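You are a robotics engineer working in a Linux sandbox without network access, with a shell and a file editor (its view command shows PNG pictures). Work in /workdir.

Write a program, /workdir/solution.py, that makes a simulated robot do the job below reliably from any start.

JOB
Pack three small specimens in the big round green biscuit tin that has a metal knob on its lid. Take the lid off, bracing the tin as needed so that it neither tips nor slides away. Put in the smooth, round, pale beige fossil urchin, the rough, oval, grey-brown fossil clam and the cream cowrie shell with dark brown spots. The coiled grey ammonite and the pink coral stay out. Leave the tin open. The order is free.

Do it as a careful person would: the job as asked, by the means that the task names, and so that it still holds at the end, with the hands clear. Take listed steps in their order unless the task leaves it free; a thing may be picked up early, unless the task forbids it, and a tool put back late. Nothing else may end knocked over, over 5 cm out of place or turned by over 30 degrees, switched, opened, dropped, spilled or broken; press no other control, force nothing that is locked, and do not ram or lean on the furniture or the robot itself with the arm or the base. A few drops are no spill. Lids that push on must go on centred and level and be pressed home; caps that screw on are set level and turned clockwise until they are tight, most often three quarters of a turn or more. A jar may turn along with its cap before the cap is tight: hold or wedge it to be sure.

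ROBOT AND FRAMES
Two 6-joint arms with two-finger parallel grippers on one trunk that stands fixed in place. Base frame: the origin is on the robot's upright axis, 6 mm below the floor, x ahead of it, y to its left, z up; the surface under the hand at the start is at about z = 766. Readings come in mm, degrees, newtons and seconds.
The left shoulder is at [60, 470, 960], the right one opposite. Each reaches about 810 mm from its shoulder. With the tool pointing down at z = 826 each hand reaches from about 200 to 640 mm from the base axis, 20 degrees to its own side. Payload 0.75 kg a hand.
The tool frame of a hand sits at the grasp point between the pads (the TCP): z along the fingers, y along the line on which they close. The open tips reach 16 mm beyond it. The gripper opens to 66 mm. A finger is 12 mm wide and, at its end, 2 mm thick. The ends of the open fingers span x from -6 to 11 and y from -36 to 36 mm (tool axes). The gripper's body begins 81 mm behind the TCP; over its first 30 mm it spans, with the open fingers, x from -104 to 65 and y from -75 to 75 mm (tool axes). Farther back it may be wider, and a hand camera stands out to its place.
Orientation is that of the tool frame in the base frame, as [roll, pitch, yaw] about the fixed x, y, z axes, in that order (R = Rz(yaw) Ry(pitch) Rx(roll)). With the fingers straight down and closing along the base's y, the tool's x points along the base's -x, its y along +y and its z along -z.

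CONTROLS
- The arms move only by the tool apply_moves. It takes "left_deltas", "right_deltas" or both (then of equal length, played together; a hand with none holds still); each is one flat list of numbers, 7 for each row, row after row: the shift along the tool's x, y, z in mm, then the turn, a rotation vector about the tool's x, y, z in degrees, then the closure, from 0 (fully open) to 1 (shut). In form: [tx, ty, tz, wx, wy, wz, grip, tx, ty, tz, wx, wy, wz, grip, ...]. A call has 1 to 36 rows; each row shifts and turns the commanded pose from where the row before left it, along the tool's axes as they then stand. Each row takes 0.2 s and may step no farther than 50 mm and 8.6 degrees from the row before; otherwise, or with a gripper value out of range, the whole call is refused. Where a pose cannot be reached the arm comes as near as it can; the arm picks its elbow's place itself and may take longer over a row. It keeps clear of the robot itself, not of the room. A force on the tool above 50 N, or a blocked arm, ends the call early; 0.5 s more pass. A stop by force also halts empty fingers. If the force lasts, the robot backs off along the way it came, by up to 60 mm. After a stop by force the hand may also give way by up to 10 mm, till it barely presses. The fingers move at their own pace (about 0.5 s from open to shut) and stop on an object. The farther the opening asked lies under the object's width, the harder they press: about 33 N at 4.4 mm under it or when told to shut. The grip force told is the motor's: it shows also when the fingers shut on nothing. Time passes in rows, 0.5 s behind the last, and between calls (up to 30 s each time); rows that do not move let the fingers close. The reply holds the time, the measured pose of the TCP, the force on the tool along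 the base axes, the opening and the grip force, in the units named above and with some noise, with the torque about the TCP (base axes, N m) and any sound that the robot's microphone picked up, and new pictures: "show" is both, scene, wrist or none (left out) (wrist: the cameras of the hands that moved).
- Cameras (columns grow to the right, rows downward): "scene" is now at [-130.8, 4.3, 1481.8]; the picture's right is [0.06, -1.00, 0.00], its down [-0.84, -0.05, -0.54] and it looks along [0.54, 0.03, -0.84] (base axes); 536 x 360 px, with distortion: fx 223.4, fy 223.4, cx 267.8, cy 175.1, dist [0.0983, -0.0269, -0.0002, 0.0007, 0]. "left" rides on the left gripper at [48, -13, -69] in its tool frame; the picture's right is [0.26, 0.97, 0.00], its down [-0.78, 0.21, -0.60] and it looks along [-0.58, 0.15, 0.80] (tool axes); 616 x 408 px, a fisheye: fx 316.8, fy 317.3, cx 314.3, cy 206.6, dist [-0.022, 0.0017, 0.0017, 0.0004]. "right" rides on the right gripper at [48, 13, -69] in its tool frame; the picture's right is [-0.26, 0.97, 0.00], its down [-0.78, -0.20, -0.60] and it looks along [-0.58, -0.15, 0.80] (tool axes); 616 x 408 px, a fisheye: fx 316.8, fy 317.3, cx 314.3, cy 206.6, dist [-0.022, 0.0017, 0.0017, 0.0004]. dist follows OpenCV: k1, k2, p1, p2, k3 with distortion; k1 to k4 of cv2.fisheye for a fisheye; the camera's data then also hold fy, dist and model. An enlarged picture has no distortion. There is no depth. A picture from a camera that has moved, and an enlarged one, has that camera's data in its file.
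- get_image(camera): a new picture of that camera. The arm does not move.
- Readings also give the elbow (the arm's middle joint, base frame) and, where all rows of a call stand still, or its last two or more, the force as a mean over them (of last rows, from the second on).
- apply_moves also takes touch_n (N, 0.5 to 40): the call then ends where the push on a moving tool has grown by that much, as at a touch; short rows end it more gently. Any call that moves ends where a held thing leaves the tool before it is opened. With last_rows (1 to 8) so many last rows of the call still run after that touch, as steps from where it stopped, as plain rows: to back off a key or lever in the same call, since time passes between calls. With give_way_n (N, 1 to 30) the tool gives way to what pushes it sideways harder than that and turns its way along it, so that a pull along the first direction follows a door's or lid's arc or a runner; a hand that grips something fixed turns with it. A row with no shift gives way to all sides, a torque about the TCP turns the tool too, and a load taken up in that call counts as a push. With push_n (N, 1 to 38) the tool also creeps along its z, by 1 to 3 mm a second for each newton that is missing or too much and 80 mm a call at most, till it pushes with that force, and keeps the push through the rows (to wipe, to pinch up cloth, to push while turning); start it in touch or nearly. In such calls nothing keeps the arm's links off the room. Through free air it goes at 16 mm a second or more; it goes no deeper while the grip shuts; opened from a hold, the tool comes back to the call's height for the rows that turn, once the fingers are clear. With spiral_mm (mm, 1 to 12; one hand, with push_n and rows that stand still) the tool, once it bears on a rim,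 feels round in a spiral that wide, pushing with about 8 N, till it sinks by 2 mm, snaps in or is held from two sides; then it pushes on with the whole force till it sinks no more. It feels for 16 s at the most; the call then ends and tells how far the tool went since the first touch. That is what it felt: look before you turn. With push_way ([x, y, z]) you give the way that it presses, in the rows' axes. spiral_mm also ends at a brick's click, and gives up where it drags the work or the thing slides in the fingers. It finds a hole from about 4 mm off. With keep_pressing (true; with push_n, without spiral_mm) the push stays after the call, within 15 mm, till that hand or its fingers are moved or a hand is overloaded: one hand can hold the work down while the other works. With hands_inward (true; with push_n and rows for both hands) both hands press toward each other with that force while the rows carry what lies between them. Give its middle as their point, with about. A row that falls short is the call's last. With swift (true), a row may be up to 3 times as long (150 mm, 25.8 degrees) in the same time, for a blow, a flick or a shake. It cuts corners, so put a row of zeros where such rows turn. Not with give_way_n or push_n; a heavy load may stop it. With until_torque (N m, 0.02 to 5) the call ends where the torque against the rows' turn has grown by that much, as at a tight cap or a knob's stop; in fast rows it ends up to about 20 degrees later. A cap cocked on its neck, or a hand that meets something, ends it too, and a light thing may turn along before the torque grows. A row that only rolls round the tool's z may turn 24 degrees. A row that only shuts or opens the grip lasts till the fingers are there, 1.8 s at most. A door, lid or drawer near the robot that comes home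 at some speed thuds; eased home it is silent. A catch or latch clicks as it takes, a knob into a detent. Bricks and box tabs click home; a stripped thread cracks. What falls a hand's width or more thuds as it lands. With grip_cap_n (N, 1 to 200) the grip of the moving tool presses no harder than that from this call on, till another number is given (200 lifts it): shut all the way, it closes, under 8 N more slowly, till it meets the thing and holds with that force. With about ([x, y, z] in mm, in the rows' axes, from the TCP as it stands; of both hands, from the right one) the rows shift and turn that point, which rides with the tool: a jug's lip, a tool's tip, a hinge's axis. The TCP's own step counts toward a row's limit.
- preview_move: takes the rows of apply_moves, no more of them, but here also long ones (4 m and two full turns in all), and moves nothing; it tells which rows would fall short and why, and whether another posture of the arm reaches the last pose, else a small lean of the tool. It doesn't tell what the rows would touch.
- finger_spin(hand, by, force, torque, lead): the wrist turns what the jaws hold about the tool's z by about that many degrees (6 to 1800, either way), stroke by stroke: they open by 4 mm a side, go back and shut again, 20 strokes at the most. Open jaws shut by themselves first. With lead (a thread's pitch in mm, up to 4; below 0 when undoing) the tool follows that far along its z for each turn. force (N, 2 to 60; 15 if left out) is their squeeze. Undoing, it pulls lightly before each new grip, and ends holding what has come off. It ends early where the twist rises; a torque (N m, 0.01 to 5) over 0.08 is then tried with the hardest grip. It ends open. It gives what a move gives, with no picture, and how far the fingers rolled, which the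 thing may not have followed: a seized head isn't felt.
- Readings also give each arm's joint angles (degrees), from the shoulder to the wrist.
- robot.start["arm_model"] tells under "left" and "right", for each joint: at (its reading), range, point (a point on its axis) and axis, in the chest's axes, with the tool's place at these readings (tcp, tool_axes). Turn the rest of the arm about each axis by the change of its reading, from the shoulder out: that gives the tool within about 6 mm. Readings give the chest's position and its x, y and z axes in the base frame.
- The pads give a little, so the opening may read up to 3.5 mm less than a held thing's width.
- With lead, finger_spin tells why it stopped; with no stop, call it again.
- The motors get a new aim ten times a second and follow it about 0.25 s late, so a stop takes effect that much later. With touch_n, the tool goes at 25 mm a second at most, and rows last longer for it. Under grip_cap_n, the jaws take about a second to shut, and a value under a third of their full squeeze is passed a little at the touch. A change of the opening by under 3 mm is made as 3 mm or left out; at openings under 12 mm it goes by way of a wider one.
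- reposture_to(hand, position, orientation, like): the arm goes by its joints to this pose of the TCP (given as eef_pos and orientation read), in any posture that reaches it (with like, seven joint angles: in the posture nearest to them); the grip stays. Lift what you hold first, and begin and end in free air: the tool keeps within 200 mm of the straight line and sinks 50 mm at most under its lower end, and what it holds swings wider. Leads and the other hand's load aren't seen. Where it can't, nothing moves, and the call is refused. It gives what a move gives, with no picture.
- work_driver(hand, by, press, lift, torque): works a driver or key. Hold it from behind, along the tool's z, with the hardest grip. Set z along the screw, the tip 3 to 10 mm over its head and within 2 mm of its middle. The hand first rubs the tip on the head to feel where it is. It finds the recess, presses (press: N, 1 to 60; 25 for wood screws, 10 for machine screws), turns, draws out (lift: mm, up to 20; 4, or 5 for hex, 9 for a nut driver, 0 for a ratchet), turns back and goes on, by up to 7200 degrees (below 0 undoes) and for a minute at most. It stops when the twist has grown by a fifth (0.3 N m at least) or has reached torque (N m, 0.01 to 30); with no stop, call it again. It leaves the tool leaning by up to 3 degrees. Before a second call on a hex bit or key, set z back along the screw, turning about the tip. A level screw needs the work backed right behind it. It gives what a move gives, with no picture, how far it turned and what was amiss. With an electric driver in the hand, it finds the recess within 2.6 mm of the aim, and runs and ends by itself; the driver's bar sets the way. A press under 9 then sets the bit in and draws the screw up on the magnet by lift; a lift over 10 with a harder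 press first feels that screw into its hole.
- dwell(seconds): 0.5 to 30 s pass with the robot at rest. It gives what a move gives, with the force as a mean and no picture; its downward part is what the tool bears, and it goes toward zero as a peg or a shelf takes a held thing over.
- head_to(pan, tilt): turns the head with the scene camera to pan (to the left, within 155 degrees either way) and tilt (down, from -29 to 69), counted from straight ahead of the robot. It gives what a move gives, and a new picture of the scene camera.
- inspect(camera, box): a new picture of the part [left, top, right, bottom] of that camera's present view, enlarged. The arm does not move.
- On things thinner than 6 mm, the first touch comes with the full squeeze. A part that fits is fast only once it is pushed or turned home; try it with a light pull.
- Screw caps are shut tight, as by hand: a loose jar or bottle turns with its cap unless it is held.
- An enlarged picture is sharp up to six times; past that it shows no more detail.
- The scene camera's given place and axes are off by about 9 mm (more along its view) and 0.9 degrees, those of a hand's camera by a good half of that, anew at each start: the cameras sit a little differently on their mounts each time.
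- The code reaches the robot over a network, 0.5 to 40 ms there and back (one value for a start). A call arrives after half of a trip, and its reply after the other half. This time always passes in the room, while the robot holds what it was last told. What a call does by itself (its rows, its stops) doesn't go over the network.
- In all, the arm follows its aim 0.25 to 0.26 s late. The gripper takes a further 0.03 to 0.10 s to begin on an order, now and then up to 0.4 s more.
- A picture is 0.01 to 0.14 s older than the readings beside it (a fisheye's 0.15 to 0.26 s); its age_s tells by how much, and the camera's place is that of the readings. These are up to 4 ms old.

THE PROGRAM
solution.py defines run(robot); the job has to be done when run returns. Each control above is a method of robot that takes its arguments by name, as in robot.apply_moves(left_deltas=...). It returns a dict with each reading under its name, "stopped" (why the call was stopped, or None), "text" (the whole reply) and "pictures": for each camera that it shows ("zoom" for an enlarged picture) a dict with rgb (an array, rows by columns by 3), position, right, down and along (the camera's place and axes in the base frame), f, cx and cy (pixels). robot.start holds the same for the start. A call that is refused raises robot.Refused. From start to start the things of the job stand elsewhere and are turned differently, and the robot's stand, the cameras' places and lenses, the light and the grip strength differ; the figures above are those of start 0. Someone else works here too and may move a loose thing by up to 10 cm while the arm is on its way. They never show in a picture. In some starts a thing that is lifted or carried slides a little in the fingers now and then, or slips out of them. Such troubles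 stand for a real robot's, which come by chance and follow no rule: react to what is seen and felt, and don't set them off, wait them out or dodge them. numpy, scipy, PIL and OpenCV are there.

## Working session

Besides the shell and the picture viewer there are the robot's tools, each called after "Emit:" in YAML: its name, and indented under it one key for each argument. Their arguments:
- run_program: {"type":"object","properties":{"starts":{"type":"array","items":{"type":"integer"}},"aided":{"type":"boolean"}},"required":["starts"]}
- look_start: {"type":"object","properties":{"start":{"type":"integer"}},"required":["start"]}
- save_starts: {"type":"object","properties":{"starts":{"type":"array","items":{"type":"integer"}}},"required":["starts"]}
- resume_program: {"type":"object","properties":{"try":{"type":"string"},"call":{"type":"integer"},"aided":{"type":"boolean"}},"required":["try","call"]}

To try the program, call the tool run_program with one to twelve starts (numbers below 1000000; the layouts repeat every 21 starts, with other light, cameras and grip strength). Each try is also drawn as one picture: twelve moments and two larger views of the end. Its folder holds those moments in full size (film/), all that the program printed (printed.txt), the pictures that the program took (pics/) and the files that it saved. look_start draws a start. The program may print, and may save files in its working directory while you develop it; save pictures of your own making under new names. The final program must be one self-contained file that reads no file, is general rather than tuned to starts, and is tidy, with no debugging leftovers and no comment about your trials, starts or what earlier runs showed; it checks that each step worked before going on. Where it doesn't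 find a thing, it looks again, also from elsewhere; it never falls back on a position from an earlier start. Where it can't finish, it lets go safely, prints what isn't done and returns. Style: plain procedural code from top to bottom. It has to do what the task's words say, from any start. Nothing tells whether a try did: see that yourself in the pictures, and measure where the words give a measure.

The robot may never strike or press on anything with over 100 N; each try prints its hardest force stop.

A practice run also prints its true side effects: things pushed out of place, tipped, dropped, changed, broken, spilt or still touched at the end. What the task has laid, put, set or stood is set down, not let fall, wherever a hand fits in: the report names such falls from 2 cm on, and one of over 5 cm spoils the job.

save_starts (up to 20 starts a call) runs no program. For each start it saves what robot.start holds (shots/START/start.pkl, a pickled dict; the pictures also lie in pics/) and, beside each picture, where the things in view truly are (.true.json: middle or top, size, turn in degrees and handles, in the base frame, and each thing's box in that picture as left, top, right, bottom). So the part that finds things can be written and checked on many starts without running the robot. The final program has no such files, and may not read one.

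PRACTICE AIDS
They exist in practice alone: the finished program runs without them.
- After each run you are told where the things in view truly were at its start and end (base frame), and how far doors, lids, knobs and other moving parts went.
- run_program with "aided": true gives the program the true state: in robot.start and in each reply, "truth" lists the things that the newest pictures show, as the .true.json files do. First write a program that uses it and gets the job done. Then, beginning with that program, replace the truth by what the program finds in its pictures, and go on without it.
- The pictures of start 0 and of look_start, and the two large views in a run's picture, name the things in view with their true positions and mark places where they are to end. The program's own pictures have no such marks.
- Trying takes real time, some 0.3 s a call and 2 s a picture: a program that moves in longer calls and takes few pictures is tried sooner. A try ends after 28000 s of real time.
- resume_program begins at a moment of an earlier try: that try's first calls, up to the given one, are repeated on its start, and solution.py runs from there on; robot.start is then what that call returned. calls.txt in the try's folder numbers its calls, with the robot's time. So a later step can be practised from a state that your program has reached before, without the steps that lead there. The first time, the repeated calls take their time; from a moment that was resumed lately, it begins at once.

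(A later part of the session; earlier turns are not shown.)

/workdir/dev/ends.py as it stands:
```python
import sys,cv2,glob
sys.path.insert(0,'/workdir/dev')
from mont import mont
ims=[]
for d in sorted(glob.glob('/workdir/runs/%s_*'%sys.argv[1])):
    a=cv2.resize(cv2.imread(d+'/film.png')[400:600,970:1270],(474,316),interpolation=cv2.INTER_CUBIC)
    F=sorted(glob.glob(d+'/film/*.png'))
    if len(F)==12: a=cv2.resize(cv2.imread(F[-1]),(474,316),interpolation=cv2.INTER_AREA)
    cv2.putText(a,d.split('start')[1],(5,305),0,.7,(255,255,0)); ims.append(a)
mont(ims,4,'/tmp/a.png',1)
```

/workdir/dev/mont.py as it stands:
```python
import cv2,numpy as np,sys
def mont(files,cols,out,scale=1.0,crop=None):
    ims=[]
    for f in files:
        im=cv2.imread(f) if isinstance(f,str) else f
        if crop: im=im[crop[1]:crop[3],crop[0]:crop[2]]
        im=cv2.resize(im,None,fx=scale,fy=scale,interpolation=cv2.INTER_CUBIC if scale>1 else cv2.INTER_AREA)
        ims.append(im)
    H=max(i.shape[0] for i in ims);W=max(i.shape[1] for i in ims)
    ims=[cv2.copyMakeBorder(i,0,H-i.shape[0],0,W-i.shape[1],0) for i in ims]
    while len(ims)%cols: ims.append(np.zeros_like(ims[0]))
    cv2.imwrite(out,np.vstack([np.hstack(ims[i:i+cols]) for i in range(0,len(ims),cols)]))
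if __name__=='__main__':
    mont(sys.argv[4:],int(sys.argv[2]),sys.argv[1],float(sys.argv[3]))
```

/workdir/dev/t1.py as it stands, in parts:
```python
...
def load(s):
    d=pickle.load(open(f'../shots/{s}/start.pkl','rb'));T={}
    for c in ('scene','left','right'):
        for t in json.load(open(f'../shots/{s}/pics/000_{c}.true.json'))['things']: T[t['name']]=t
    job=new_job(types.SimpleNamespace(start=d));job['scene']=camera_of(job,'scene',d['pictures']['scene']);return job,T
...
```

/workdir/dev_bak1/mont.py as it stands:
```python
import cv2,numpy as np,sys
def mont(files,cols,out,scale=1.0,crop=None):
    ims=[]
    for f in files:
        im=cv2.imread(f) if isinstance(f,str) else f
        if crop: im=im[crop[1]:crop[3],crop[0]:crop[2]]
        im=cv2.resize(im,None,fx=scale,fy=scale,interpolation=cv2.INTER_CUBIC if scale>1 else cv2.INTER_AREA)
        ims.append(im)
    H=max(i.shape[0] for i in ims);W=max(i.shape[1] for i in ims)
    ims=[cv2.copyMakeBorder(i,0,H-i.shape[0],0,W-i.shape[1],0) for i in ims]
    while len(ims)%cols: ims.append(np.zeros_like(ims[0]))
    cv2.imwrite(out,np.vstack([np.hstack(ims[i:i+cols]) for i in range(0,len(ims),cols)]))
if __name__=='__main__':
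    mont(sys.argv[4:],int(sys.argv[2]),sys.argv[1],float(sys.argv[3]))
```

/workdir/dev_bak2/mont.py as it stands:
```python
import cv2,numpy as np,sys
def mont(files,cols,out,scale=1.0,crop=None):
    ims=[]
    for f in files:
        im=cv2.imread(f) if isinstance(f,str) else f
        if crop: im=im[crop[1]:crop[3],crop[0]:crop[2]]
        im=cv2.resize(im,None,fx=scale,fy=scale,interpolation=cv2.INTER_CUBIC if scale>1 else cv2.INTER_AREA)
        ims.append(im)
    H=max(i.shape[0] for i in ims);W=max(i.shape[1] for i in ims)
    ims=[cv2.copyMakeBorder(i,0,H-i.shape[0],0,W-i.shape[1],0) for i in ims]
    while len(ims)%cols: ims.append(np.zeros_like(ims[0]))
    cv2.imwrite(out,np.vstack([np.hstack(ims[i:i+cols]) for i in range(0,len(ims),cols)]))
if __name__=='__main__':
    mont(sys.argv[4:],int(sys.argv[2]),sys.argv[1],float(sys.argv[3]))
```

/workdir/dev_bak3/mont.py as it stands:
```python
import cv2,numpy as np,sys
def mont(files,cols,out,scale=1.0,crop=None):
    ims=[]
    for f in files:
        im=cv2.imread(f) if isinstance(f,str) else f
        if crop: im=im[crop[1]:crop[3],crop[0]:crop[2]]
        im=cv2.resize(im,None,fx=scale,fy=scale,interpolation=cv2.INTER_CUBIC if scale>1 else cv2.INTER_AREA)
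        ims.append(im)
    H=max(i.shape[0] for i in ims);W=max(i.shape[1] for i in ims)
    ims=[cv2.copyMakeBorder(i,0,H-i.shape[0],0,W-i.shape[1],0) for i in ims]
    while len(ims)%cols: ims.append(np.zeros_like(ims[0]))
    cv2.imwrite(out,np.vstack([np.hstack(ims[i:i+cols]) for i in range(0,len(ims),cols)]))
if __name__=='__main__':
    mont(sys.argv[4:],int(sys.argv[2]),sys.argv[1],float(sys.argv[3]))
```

View /tmp/a.png

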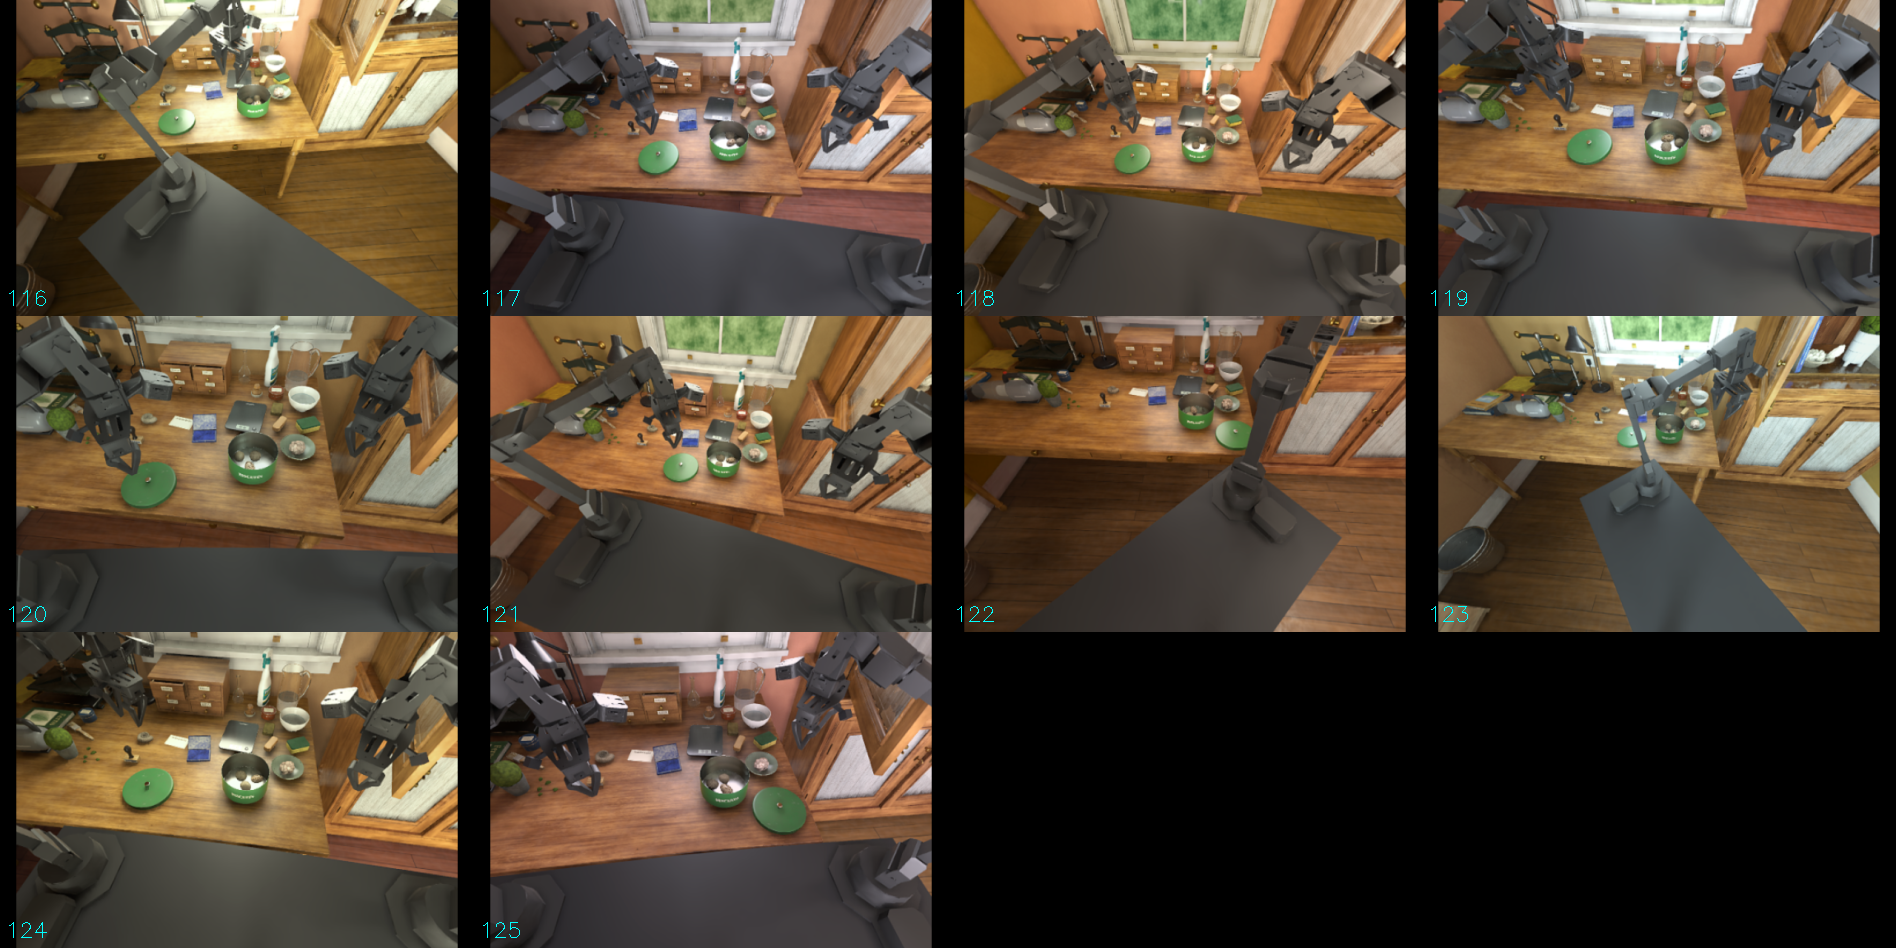

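Emit:
run_program:
  starts: [126,127,128,129,130,131,132,133,134,135,136]

```text
start 126: the program ran to its end; ended at 265 s after 193 calls; force stops 0; side effects: none; picture: runs/031_start126/film.png
truly, at the start (base frame, mm): round tin middle [519.0, 79.0, 808.0], turned -86.0 degrees; fossil urchin middle [316.0, 35.0, 781.0], turned 70.0 degrees; fossil clam middle [305.0, 154.0, 777.0], turned 62.0 degrees; cowrie shell middle [287.0, 233.0, 779.0], turned 28.0 degrees; lid middle [519.0, 79.0, 854.0], turned -86.0 degrees; pink coral middle [627.0, -96.0, 792.0], turned -56.0 degrees; specimen dish middle [626.0, -94.0, 781.0], turned -86.0 degrees
truly, at the end (base frame, mm): round tin middle [518.0, 79.0, 808.0], turned -86.0 degrees; fossil urchin middle [564.0, 42.0, 785.0], turned 86.0 degrees; fossil clam middle [497.0, 108.0, 781.0], turned 141.0 degrees; cowrie shell middle [511.0, 50.0, 783.0], turned -42.0 degrees; door bolt middle [406.0, -396.0, 1039.0], slid to 0.0 (shut 0.0, open 18.0); lid middle [441.0, 347.0, 783.0], turned -64.0 degrees
truly, parts that move: door bolt slides from 0 (shut) to 18 (open) mm: 0 at the start, 0 to 0 on the way, 0 at the end; right table drawer slides from 0 (shut) to 290 (open) mm: 0 at the start, 0 to 0 on the way, 0 at the end; specimen scale tare button slides from 0 (shut) to 2 (open) mm: -0 at the start, -0 to -0 on the way, -0 at the end; ink pad lid turns from 0 (shut) to 172 (open) degrees: 153.8 at the start, 153.8 to 153.8 on the way, 153.8 at the end
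The clam slipped out of the fingers.
Done.

start 127: the program ran to its end; ended at 320 s after 226 calls; force stops 0; side effects: none; picture: runs/031_start127/film.png
truly, at the start (base frame, mm): round tin middle [549.0, 31.0, 800.0], turned -88.0 degrees; fossil urchin middle [517.0, -115.0, 772.0], turned 55.0 degrees; fossil clam middle [371.0, 62.0, 768.0], turned 101.0 degrees; cowrie shell middle [474.0, 228.0, 770.0], turned 68.0 degrees; lid middle [549.0, 31.0, 845.0], turned -88.0 degrees; pink coral middle [651.0, -147.0, 785.0], turned -58.0 degrees; specimen dish middle [650.0, -145.0, 773.0], turned -88.0 degrees; right table drawer middle [499.0, 160.0, 668.0], slid to 0.0 (shut 0.0, open 290.0); ink pad middle [675.0, 271.0, 764.0], turned -79.0 degrees
truly, at the end (base frame, mm): round tin middle [545.0, 35.0, 800.0], turned -88.0 degrees; fossil urchin middle [545.0, 47.0, 776.0], turned 151.0 degrees; fossil clam middle [574.0, -15.0, 772.0], turned 139.0 degrees; cowrie shell middle [591.0, 52.0, 774.0], turned 155.0 degrees; door bolt middle [418.0, -453.0, 1030.0], slid to 0.0 (shut 0.0, open 18.0)
truly, parts that move: right table drawer slides from 0 (shut) to 290 (open) mm: 0 at the start, 0 to 0 on the way, 0 at the end; door bolt slides from 0 (shut) to 18 (open) mm: 0 at the start, 0 to 0 on the way, 0 at the end; specimen scale tare button slides from 0 (shut) to 2 (open) mm: -0 at the start, -0 to -0 on the way, -0 at the end; ink pad lid turns from 0 (shut) to 172 (open) degrees: 164.9 at the start, 164.9 to 164.9 on the way, 164.9 at the end
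The urchin slipped out of the fingers.
Done.

start 128: the program ran to its end; ended at 311 s after 225 calls; force stops 0; side effects: none; picture: runs/031_start128/film.png
truly, at the start (base frame, mm): round tin middle [525.0, 87.0, 800.0], turned -84.0 degrees; fossil urchin middle [291.0, 46.0, 774.0], turned 161.0 degrees; fossil clam middle [375.0, 133.0, 770.0], turned 70.0 degrees; cowrie shell middle [381.0, 291.0, 770.0], turned 3.0 degrees; lid middle [525.0, 87.0, 846.0], turned -84.0 degrees; ink pad middle [636.0, 334.0, 764.0], turned -75.0 degrees; rubber stamp middle [543.0, 621.0, 797.0], turned -84.0 degrees
truly, at the end (base frame, mm): round tin middle [519.0, 88.0, 800.0], turned -84.0 degrees; fossil urchin middle [506.0, 61.0, 779.0], turned 44.0 degrees; fossil clam middle [521.0, 111.0, 774.0], turned 129.0 degrees; cowrie shell middle [576.0, 72.0, 774.0], turned -14.0 degrees; door bolt middle [425.0, -405.0, 1030.0], slid to 0.0 (shut 0.0, open 18.0); lid middle [454.0, 470.0, 774.0], turned -45.0 degrees
truly, parts that move: door bolt slides from 0 (shut) to 18 (open) mm: 0 at the start, 0 to 0 on the way, 0 at the end; right table drawer slides from 0 (shut) to 290 (open) mm: 0 at the start, 0 to 0 on the way, 0 at the end; specimen scale tare button slides from 0 (shut) to 2 (open) mm: -0 at the start, -0 to -0 on the way, -0 at the end; ink pad lid turns from 0 (shut) to 172 (open) degrees: 155.6 at the start, 155.6 to 155.6 on the way, 155.6 at the end
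The urchin slipped out of the fingers.
Done.

start 129: the program ran to its end; ended at 252 s after 187 calls; force stops 0; side effects: none; picture: runs/031_start129/film.png
truly, at the start (base frame, mm): round tin middle [543.0, 84.0, 812.0], turned -86.0 degrees; fossil urchin middle [373.0, -69.0, 786.0], turned 169.0 degrees; fossil clam middle [317.0, 67.0, 782.0], turned 133.0 degrees; cowrie shell middle [392.0, 189.0, 783.0], turned -11.0 degrees; lid middle [543.0, 84.0, 858.0], turned -86.0 degrees; door bolt middle [426.0, -404.0, 1042.0], slid to 0.0 (shut 0.0, open 18.0); pink coral middle [650.0, -92.0, 796.0], turned -56.0 degrees; specimen dish middle [649.0, -90.0, 785.0], turned -86.0 degrees; right table drawer middle [489.0, 211.0, 680.0], slid to 0.0 (shut 0.0, open 290.0); ink pad middle [662.0, 327.0, 776.0], turned -77.0 degrees
truly, at the end (base frame, mm): round tin middle [542.0, 85.0, 812.0], turned -86.0 degrees; fossil urchin middle [587.0, 49.0, 790.0], turned 152.0 degrees; fossil clam middle [521.0, 64.0, 786.0], turned 161.0 degrees; cowrie shell middle [544.0, 118.0, 787.0], turned -75.0 degrees; door bolt middle [426.0, -404.0, 1042.0], slid to 0.0 (shut 0.0, open 18.0); lid middle [504.0, 295.0, 786.0], turned -70.0 degrees
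truly, parts that move: door bolt slides from 0 (shut) to 18 (open) mm: 0 at the start, 0 to 0 on the way, 0 at the end; right table drawer slides from 0 (shut) to 290 (open) mm: 0 at the start, 0 to 0 on the way, 0 at the end; specimen scale tare button slides from 0 (shut) to 2 (open) mm: -0 at the start, -0 to -0 on the way, -0 at the end; ink pad lid turns from 0 (shut) to 172 (open) degrees: 172 at the start, 172 to 172 on the way, 172 at the end
Done.

start 130: the program ran to its end; ended at 229 s after 160 calls; force stops 0; side effects: none; picture: runs/031_start130/film.png
truly, at the start (base frame, mm): round tin middle [490.0, 59.0, 811.0], turned -87.0 degrees; fossil urchin middle [334.0, -109.0, 784.0], turned 14.0 degrees; fossil clam middle [292.0, 54.0, 780.0], turned 22.0 degrees; cowrie shell middle [424.0, 237.0, 781.0], turned -127.0 degrees; lid middle [490.0, 59.0, 856.0], turned -87.0 degrees; pink coral middle [596.0, -117.0, 796.0], turned -57.0 degrees
truly, at the end (base frame, mm): round tin middle [489.0, 58.0, 811.0], turned -87.0 degrees; fossil urchin middle [465.0, 70.0, 788.0], turned 92.0 degrees; fossil clam middle [517.0, 84.0, 784.0], turned 45.0 degrees; cowrie shell middle [519.0, 20.0, 785.0], turned 132.0 degrees; door bolt middle [370.0, -429.0, 1041.0], slid to 0.0 (shut 0.0, open 18.0)
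truly, parts that move: door bolt slides from 0 (shut) to 18 (open) mm: 0 at the start, 0 to 0 on the way, 0 at the end; specimen scale tare button slides from 0 (shut) to 2 (open) mm: -0 at the start, -0 to -0 on the way, -0 at the end; ink pad lid turns from 0 (shut) to 172 (open) degrees: 152.1 at the start, 152.1 to 152.1 on the way, 152.1 at the end
Done.

start 131: the program ran to its end; ended at 222 s after 160 calls; force stops 0; side effects: none; picture: runs/031_start131/film.png
truly, at the start (base frame, mm): round tin middle [535.0, 99.0, 798.0], turned -84.0 degrees; fossil urchin middle [364.0, -48.0, 771.0], turned 42.0 degrees; fossil clam middle [329.0, 132.0, 767.0], turned -12.0 degrees; cowrie shell middle [475.0, 269.0, 770.0], turned -58.0 degrees; lid middle [535.0, 99.0, 844.0], turned -84.0 degrees; pink coral middle [648.0, -73.0, 784.0], turned -54.0 degrees; specimen dish middle [648.0, -71.0, 772.0], turned -84.0 degrees
truly, at the end (base frame, mm): round tin middle [532.0, 102.0, 798.0], turned -85.0 degrees; fossil urchin middle [549.0, 123.0, 775.0], turned 74.0 degrees; fossil clam middle [502.0, 91.0, 771.0], turned 14.0 degrees; cowrie shell middle [570.0, 61.0, 774.0], turned -44.0 degrees; door bolt middle [436.0, -393.0, 1029.0], slid to 0.0 (shut 0.0, open 18.0); lid middle [461.0, 453.0, 773.0], turned -48.0 degrees
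truly, parts that move: door bolt slides from 0 (shut) to 18 (open) mm: 0 at the start, 0 to 0 on the way, 0 at the end; right table drawer slides from 0 (shut) to 290 (open) mm: 0 at the start, 0 to 0 on the way, 0 at the end; specimen scale tare button slides from 0 (shut) to 2 (open) mm: -0 at the start, -0 to -0 on the way, -0 at the end; ink pad lid turns from 0 (shut) to 172 (open) degrees: 161 at the start, 161 to 161 on the way, 161 at the end
Done.

start 132: the program ran to its end; ended at 238 s after 168 calls; force stops 0; side effects: none; picture: runs/031_start132/film.png
truly, at the start (base frame, mm): round tin middle [547.0, 62.0, 809.0], turned -88.0 degrees; fossil urchin middle [345.0, 25.0, 782.0], turned 66.0 degrees; fossil clam middle [328.0, 155.0, 778.0], turned 61.0 degrees; cowrie shell middle [453.0, 255.0, 779.0], turned 129.0 degrees; lid middle [547.0, 62.0, 854.0], turned -88.0 degrees; door bolt middle [413.0, -422.0, 1039.0], slid to 0.0 (shut 0.0, open 18.0)
truly, at the end (base frame, mm): round tin middle [544.0, 66.0, 809.0], turned -89.0 degrees; fossil urchin middle [572.0, 80.0, 786.0], turned 60.0 degrees; fossil clam middle [513.0, 69.0, 782.0], turned 1.0 degrees; cowrie shell middle [578.0, 27.0, 783.0], turned 134.0 degrees; door bolt middle [413.0, -422.0, 1039.0], slid to 0.0 (shut 0.0, open 18.0)
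truly, parts that move: door bolt slides from 0 (shut) to 18 (open) mm: 0 at the start, 0 to 0 on the way, 0 at the end; right table drawer slides from 0 (shut) to 290 (open) mm: 0 at the start, 0 to 0 on the way, 0 at the end; specimen scale tare button slides from 0 (shut) to 2 (open) mm: -0 at the start, -0 to -0 on the way, -0 at the end; ink pad lid turns from 0 (shut) to 172 (open) degrees: 165.2 at the start, 165.2 to 165.2 on the way, 165.2 at the end
Done.

start 133: the program ran to its end; ended at 254 s after 194 calls; force stops 0; side effects: none; picture: runs/031_start133/film.png
truly, at the start (base frame, mm): round tin middle [570.0, 17.0, 802.0], turned -86.0 degrees; fossil urchin middle [427.0, -27.0, 775.0], turned 166.0 degrees; fossil clam middle [347.0, -14.0, 771.0], turned 98.0 degrees; cowrie shell middle [442.0, 164.0, 773.0], turned -83.0 degrees; lid middle [570.0, 17.0, 848.0], turned -86.0 degrees; pink coral middle [678.0, -158.0, 788.0], turned -56.0 degrees; specimen dish middle [677.0, -156.0, 776.0], turned -86.0 degrees
truly, at the end (base frame, mm): round tin middle [567.0, 14.0, 802.0], turned -86.0 degrees; fossil urchin middle [639.0, 7.0, 779.0], turned 127.0 degrees; fossil clam middle [593.0, 14.0, 775.0], turned 149.0 degrees; cowrie shell middle [570.0, -45.0, 777.0], turned -46.0 degrees; door bolt middle [457.0, -472.0, 1033.0], slid to 0.0 (shut 0.0, open 18.0); lid middle [459.0, -195.0, 777.0], turned -95.0 degrees
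truly, parts that move: door bolt slides from 0 (shut) to 18 (open) mm: 0 at the start, 0 to 0 on the way, 0 at the end; specimen scale tare button slides from 0 (shut) to 2 (open) mm: -0 at the start, -0 to -0 on the way, -0 at the end; right table drawer slides from 0 (shut) to 290 (open) mm: 0 at the start, 0 to 0 on the way, 0 at the end; ink pad lid turns from 0 (shut) to 172 (open) degrees: 159.1 at the start, 159.1 to 159.1 on the way, 159.1 at the end
Done.

start 134: the program ran to its end; ended at 394 s after 258 calls; force stops 0; side effects: none; picture: runs/031_start134/film.png
truly, at the start (base frame, mm): round tin middle [532.0, -32.0, 808.0], turned -95.0 degrees; fossil urchin middle [484.0, -172.0, 781.0], turned 24.0 degrees; fossil clam middle [482.0, 121.0, 777.0], turned 94.0 degrees; cowrie shell middle [418.0, 215.0, 778.0], turned -179.0 degrees; lid middle [532.0, -32.0, 853.0], turned -95.0 degrees
truly, at the end (base frame, mm): round tin middle [531.0, -29.0, 808.0], turned -95.0 degrees; fossil urchin middle [589.0, -3.0, 785.0], turned -20.0 degrees; fossil clam middle [529.0, -43.0, 781.0], turned -104.0 degrees; cowrie shell middle [525.0, 18.0, 782.0], turned -119.0 degrees; door bolt middle [342.0, -496.0, 1038.0], slid to 0.0 (shut 0.0, open 18.0)
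truly, parts that move: door bolt slides from 0 (shut) to 18 (open) mm: 0 at the start, 0 to 0 on the way, 0 at the end; right table drawer slides from 0 (shut) to 290 (open) mm: 0 at the start, 0 to 0 on the way, 0 at the end; specimen scale tare button slides from 0 (shut) to 2 (open) mm: -0 at the start, -0 to -0 on the way, -0 at the end; ink pad lid turns from 0 (shut) to 172 (open) degrees: 158.5 at the start, 158.5 to 158.5 on the way, 158.5 at the end
Done.

start 135: the program ran to its end; ended at 256 s after 188 calls; force stops 0; side effects: none; picture: runs/031_start135/film.png
truly, at the start (base frame, mm): round tin middle [576.0, 42.0, 808.0], turned -89.0 degrees; fossil urchin middle [499.0, -117.0, 781.0], turned 180.0 degrees; fossil clam middle [389.0, 72.0, 778.0], turned -42.0 degrees; cowrie shell middle [550.0, 255.0, 779.0], turned 104.0 degrees; lid middle [576.0, 42.0, 853.0], turned -89.0 degrees; door bolt middle [438.0, -441.0, 1038.0], slid to 0.0 (shut 0.0, open 18.0); pink coral middle [675.0, -138.0, 791.0], turned -59.0 degrees; specimen dish middle [674.0, -136.0, 780.0], turned -89.0 degrees
truly, at the end (base frame, mm): round tin middle [576.0, 46.0, 808.0], turned -89.0 degrees; fossil urchin middle [575.0, 22.0, 785.0], turned 168.0 degrees; fossil clam middle [624.0, 15.0, 782.0], turned -14.0 degrees; cowrie shell middle [612.0, 71.0, 783.0], turned 162.0 degrees; door bolt middle [438.0, -441.0, 1038.0], slid to 0.0 (shut 0.0, open 18.0)
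truly, parts that move: door bolt slides from 0 (shut) to 18 (open) mm: 0 at the start, 0 to 0 on the way, 0 at the end; right table drawer slides from 0 (shut) to 290 (open) mm: 0 at the start, 0 to 0 on the way, 0 at the end; specimen scale tare button slides from 0 (shut) to 2 (open) mm: -0 at the start, -0 to -0 on the way, -0 at the end; ink pad lid turns from 0 (shut) to 172 (open) degrees: 164.5 at the start, 164.5 to 164.5 on the way, 164.5 at the end
Done.

start 136: the program ran to its end; ended at 236 s after 163 calls; force stops 0; side effects: none; picture: runs/031_start136/film.png
truly, at the start (base frame, mm): round tin middle [535.0, 55.0, 796.0], turned -85.0 degrees; fossil urchin middle [386.0, -122.0, 769.0], turned 111.0 degrees; fossil clam middle [303.0, 86.0, 765.0], turned -13.0 degrees; cowrie shell middle [450.0, 283.0, 765.0], turned 134.0 degrees; lid middle [535.0, 55.0, 841.0], turned -85.0 degrees; door bolt middle [437.0, -400.0, 1026.0], slid to 0.0 (shut 0.0, open 18.0); right table drawer middle [478.0, 180.0, 664.0], slid to 0.0 (shut 0.0, open 290.0); pink coral middle [646.0, -118.0, 780.0], turned -55.0 degrees; ink pad middle [648.0, 301.0, 760.0], turned -76.0 degrees; specimen dish middle [645.0, -116.0, 769.0], turned -85.0 degrees; ink pad lid middle [721.0, 319.0, 776.0], turned to 159.7 degrees (shut 0.0, open 172.0); specimen scale tare button middle [726.0, 83.0, 772.0], slid to -0.0 (shut 0.0, open 2.0)
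truly, at the end (base frame, mm): round tin middle [531.0, 54.0, 796.0], turned -85.0 degrees; fossil urchin middle [527.0, 65.0, 773.0], turned -72.0 degrees; fossil clam middle [534.0, 10.0, 769.0], turned -111.0 degrees; cowrie shell middle [586.0, 46.0, 769.0], turned 137.0 degrees; door bolt middle [437.0, -400.0, 1026.0], slid to 0.0 (shut 0.0, open 18.0)
truly, parts that move: door bolt slides from 0 (shut) to 18 (open) mm: 0 at the start, 0 to 0 on the way, 0 at the end; right table drawer slides from 0 (shut) to 290 (open) mm: 0 at the start, 0 to 0 on the way, 0 at the end; ink pad lid turns from 0 (shut) to 172 (open) degrees: 159.7 at the start, 159.7 to 159.7 on the way, 159.7 at the end; specimen scale tare button slides from 0 (shut) to 2 (open) mm: -0 at the start, -0 to -0 on the way, -0 at the end
Done.
```

```bash
cd /workdir; python3 dev/ends.py 031; cmp solution.py runs/031_start136/solution.py && cmp solution.py runs/030_start116/solution.py && echo same; sed -n 1,45p solution.py; echo ...; grep -nE 'print\(|open\(|import |  # |sleep' solution.py
```

```text
same
"""Open the round green biscuit tin and pack the urchin, the clam and the cowrie in it.

Lengths are in mm, angles in degrees.  An "aim" is a true pose of a hand: [x, y, z, tilt, lean, spin], with the
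tool tilted away from its shoulder, leant sideways and spun about its own axis.  One Kalman filter, fed with
outlines traced in the pictures, holds the desk's height, the things, and the errors of the arms and cameras.
"""
import cv2
import numpy as np
from scipy.ndimage import map_coordinates
from scipy.optimize import minimize
from scipy.spatial.transform import Rotation

SHOULDER = {"left": np.array([60.0, 470.0, 960.0]), "right": np.array([60.0, -470.0, 960.0])}
OTHER = {"left": "right", "right": "left"}
UPPER_ARM, UPPER_ARM_BEND, FOREARM, HAND = 305.87, 11.23, 300.0, 199.7
JOINT_LOW = np.array([-170.0, -100.0, 30.0, -85.0, -100.0, -172.0])
JOINT_HIGH = np.array([170.0, 69.8, 172.0, 85.0, 123.0, 172.0])
JOINT_PLAY = np.array([0.15, 1.3, 0.45, 0.15, 0.3, 0.3])
JOINT_NOISE = np.array([0.08, 0.1, 0.2, 0.2, 0.2, 0.2])
TOOL_DOWN = np.diag([-1.0, 1.0, -1.0])
TOOL_AHEAD = np.array([[0.0, 0.0, 1.0], [0.0, 1.0, 0.0], [-1.0, 0.0, 0.0]])
UP = np.array([0.0, 0.0, 1.0])
FULL_OPENING = 66.0
LID_GRIP, SPECIMEN_GRIP = 200, 12
TRAVEL_HEIGHT = 140.0
LEAST_ELBOW_BEND = 36.0
TIP_OUTLINE = np.array([[17.4, 39.5, -15.0], [8.7, 32.6, 15.8], [-1.2, 32.6, 15.8], [-10.5, 34.9, -15.0]])


# ---------------------------------------------------------------- geometry and kinematics

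def unit(v):
    return v / np.linalg.norm(v, axis=-1, keepdims=True)


def turn(x=0.0, y=0.0, z=0.0):
    """Rotation matrix of a rotation vector in degrees."""
    return cv2.Rodrigues(np.radians(np.array([x, y, z], float)))[0]


def circle(count):
    angle = np.arange(count) * 2 * np.pi / count
    return np.c_[np.cos(angle), np.sin(angle)]


...
7:import cv2
8:import numpy as np
9:from scipy.ndimage import map_coordinates
10:from scipy.optimize import minimize
11:from scipy.spatial.transform import Rotation
1285:        print(f"The {name} slipped out of the fingers.")
1365:def tin_is_open(job):
1489:            job["found"] -= set(packed(job))  # what lay in the tin may have been knocked aside
1534:    if not tin_is_open(job) and undone:
1558:    print("Not done: " + "; ".join(undone) + "." if undone else "Done.")
```

View /tmp/a.png

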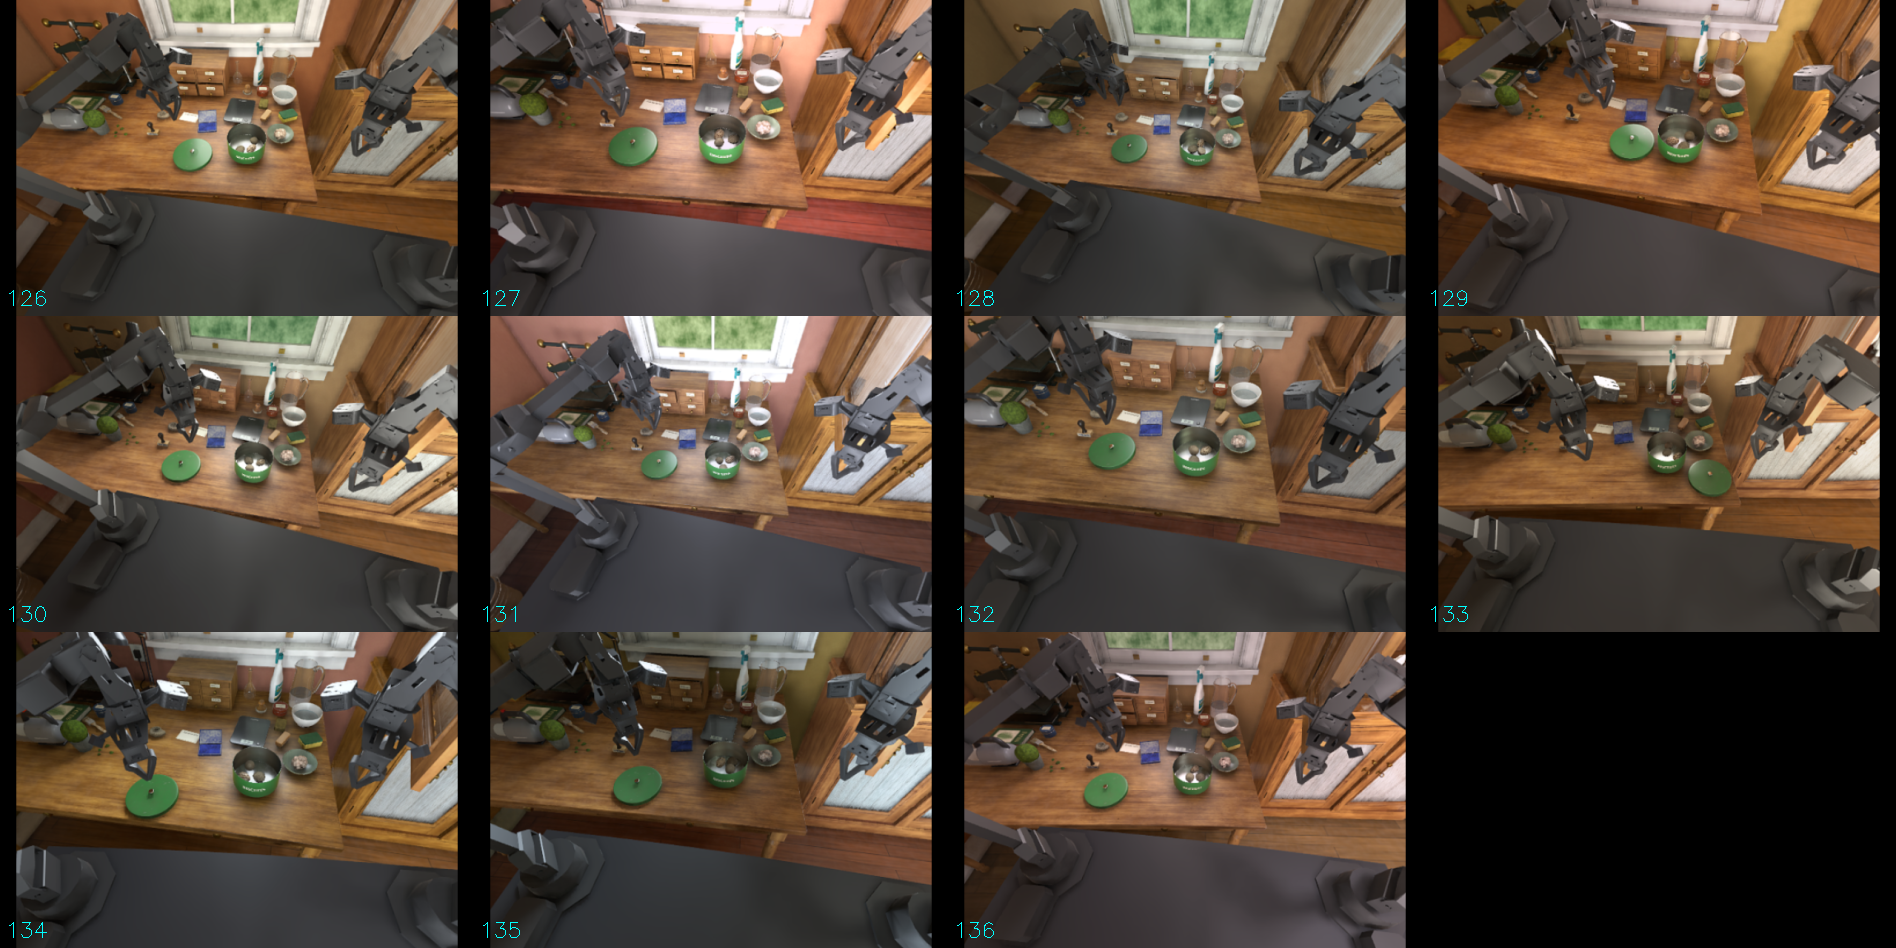

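View /workdir/runs/031_start126/film.png

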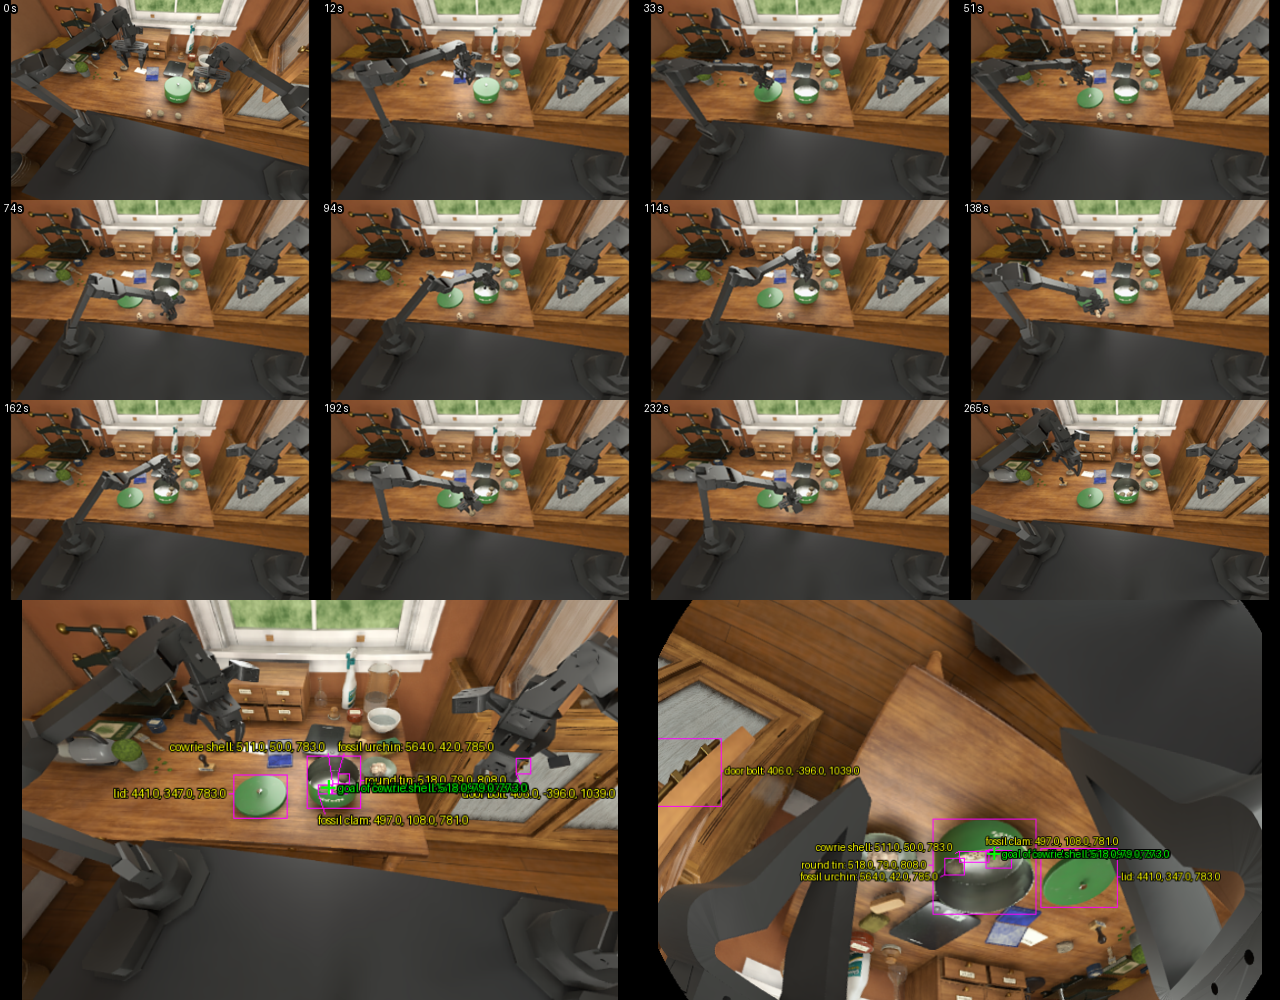

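Emit:
save_starts:
  starts: [126]

```text
shots/126: start.pkl, pics/000_scene.true.json, pics/000_right.true.json, pics/000_left.true.json
```

```bash
cd /workdir; python3 - <<'E'
import json,glob
for s in sorted(glob.glob('shots/*'),key=lambda s:int(s.split('/')[-1])):
    if int(s.split('/')[-1])%21: continue
    print(s,[(f.split('_')[-1][:5],t['name'],t.get('centre')) for f in glob.glob(s+'/pics/*.true.json') for t in json.load(open(f))['things'] if 'door' in t['name']])
for f in sorted(glob.glob('runs/031_start126/pics/*_right.json')): print(f[-14:],json.load(open(f))['position'])
import numpy as np
P=np.array([json.load(open(f))['position'] for f in glob.glob('runs/031_start126/pics/*_left.json')]); print('left cam nearest to bolt',np.linalg.norm(P-[404,-409,1039],axis=1).min())
import cv2,sys
sys.path.insert(0,'dev')
from mont import mont
F=sorted(glob.glob('runs/031_start126/film/*.png'))
ims=[cv2.resize(cv2.imread(f),(616,408)) for f in ['runs/031_start126/pics/000_scene.png',F[1],F[-1],'runs/031_start126/pics/000_right.png']+sorted(glob.glob('runs/031_start126/pics/*_right.png'))[-1:]+['runs/029_start105/pics/000_right.png']]
mont(ims,3,'/tmp/a.png',1)
E
```

```text
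shots/0 []
shots/21 [('scene', 'door bolt', [404.0, -409.0, 1039.0]), ('right', 'door bolt', [404.0, -409.0, 1039.0]), ('left.', 'door bolt', [404.0, -409.0, 1039.0])]
shots/126 []
shots/1008 [('scene', 'door bolt', [409.0, -383.0, 1039.0]), ('right', 'door bolt', [409.0, -383.0, 1039.0]), ('left.', 'door bolt', [409.0, -383.0, 1039.0])]
shots/1029 [('scene', 'door bolt', [414.0, -362.0, 1039.0]), ('right', 'door bolt', [414.0, -362.0, 1039.0]), ('left.', 'door bolt', [414.0, -362.0, 1039.0])]
000_right.json [299.8, -55.4, 1105.4]
003_right.json [299.7, -55.2, 1105.4]
005_right.json [193.4, -262.8, 1226.3]
left cam nearest to bolt 510.03020498790073
```

View /tmp/a.png

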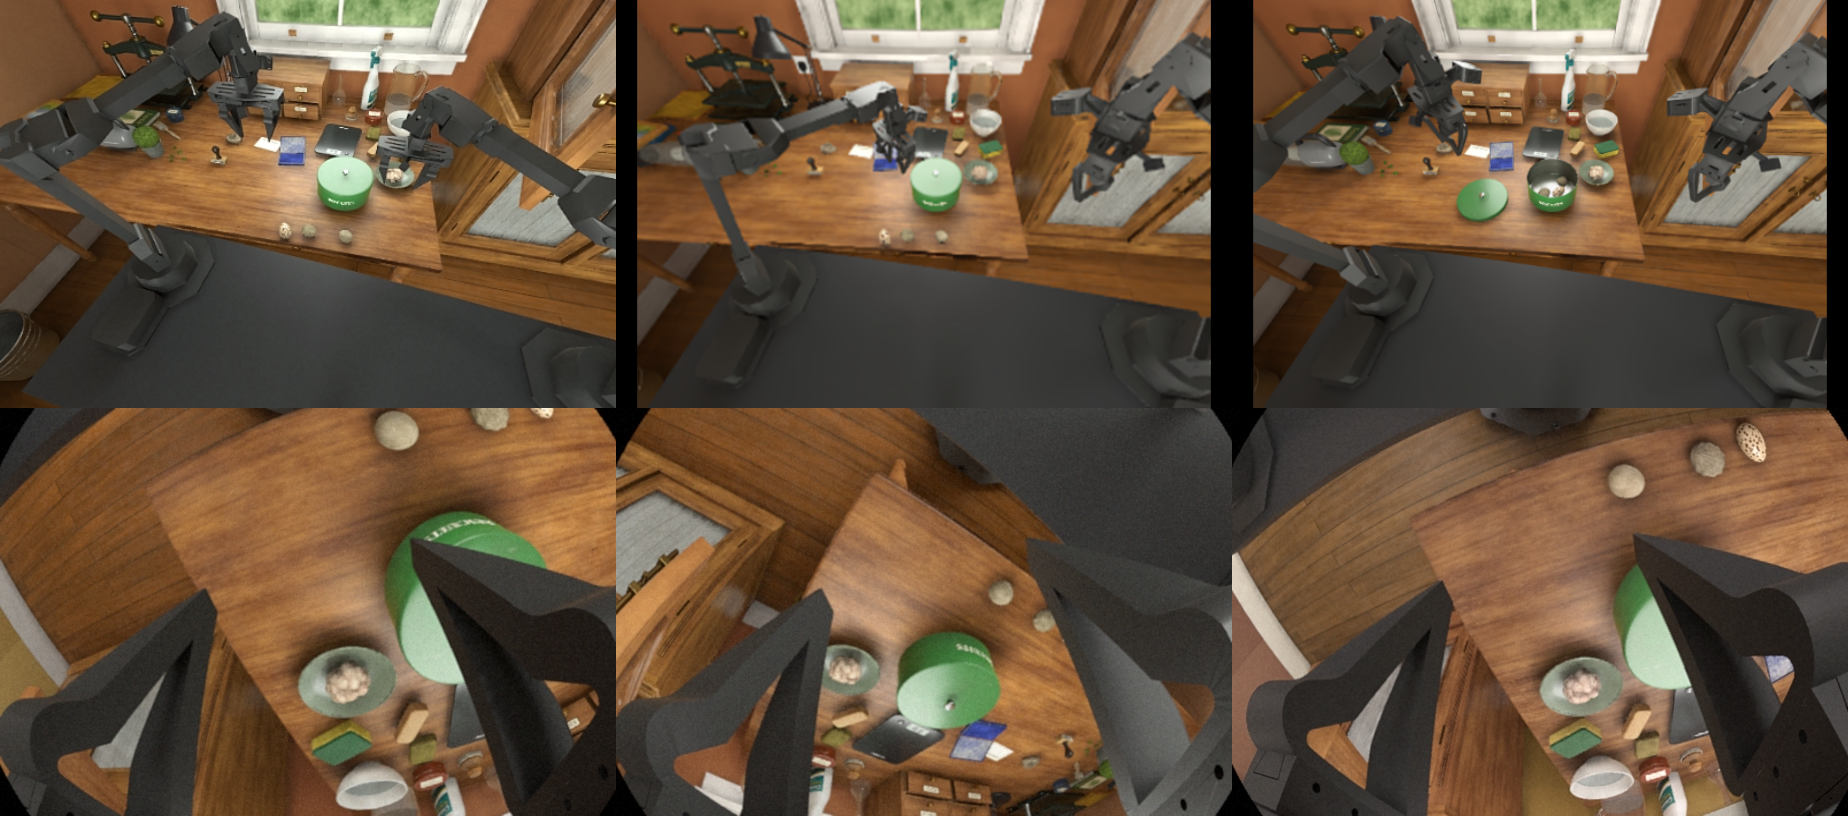

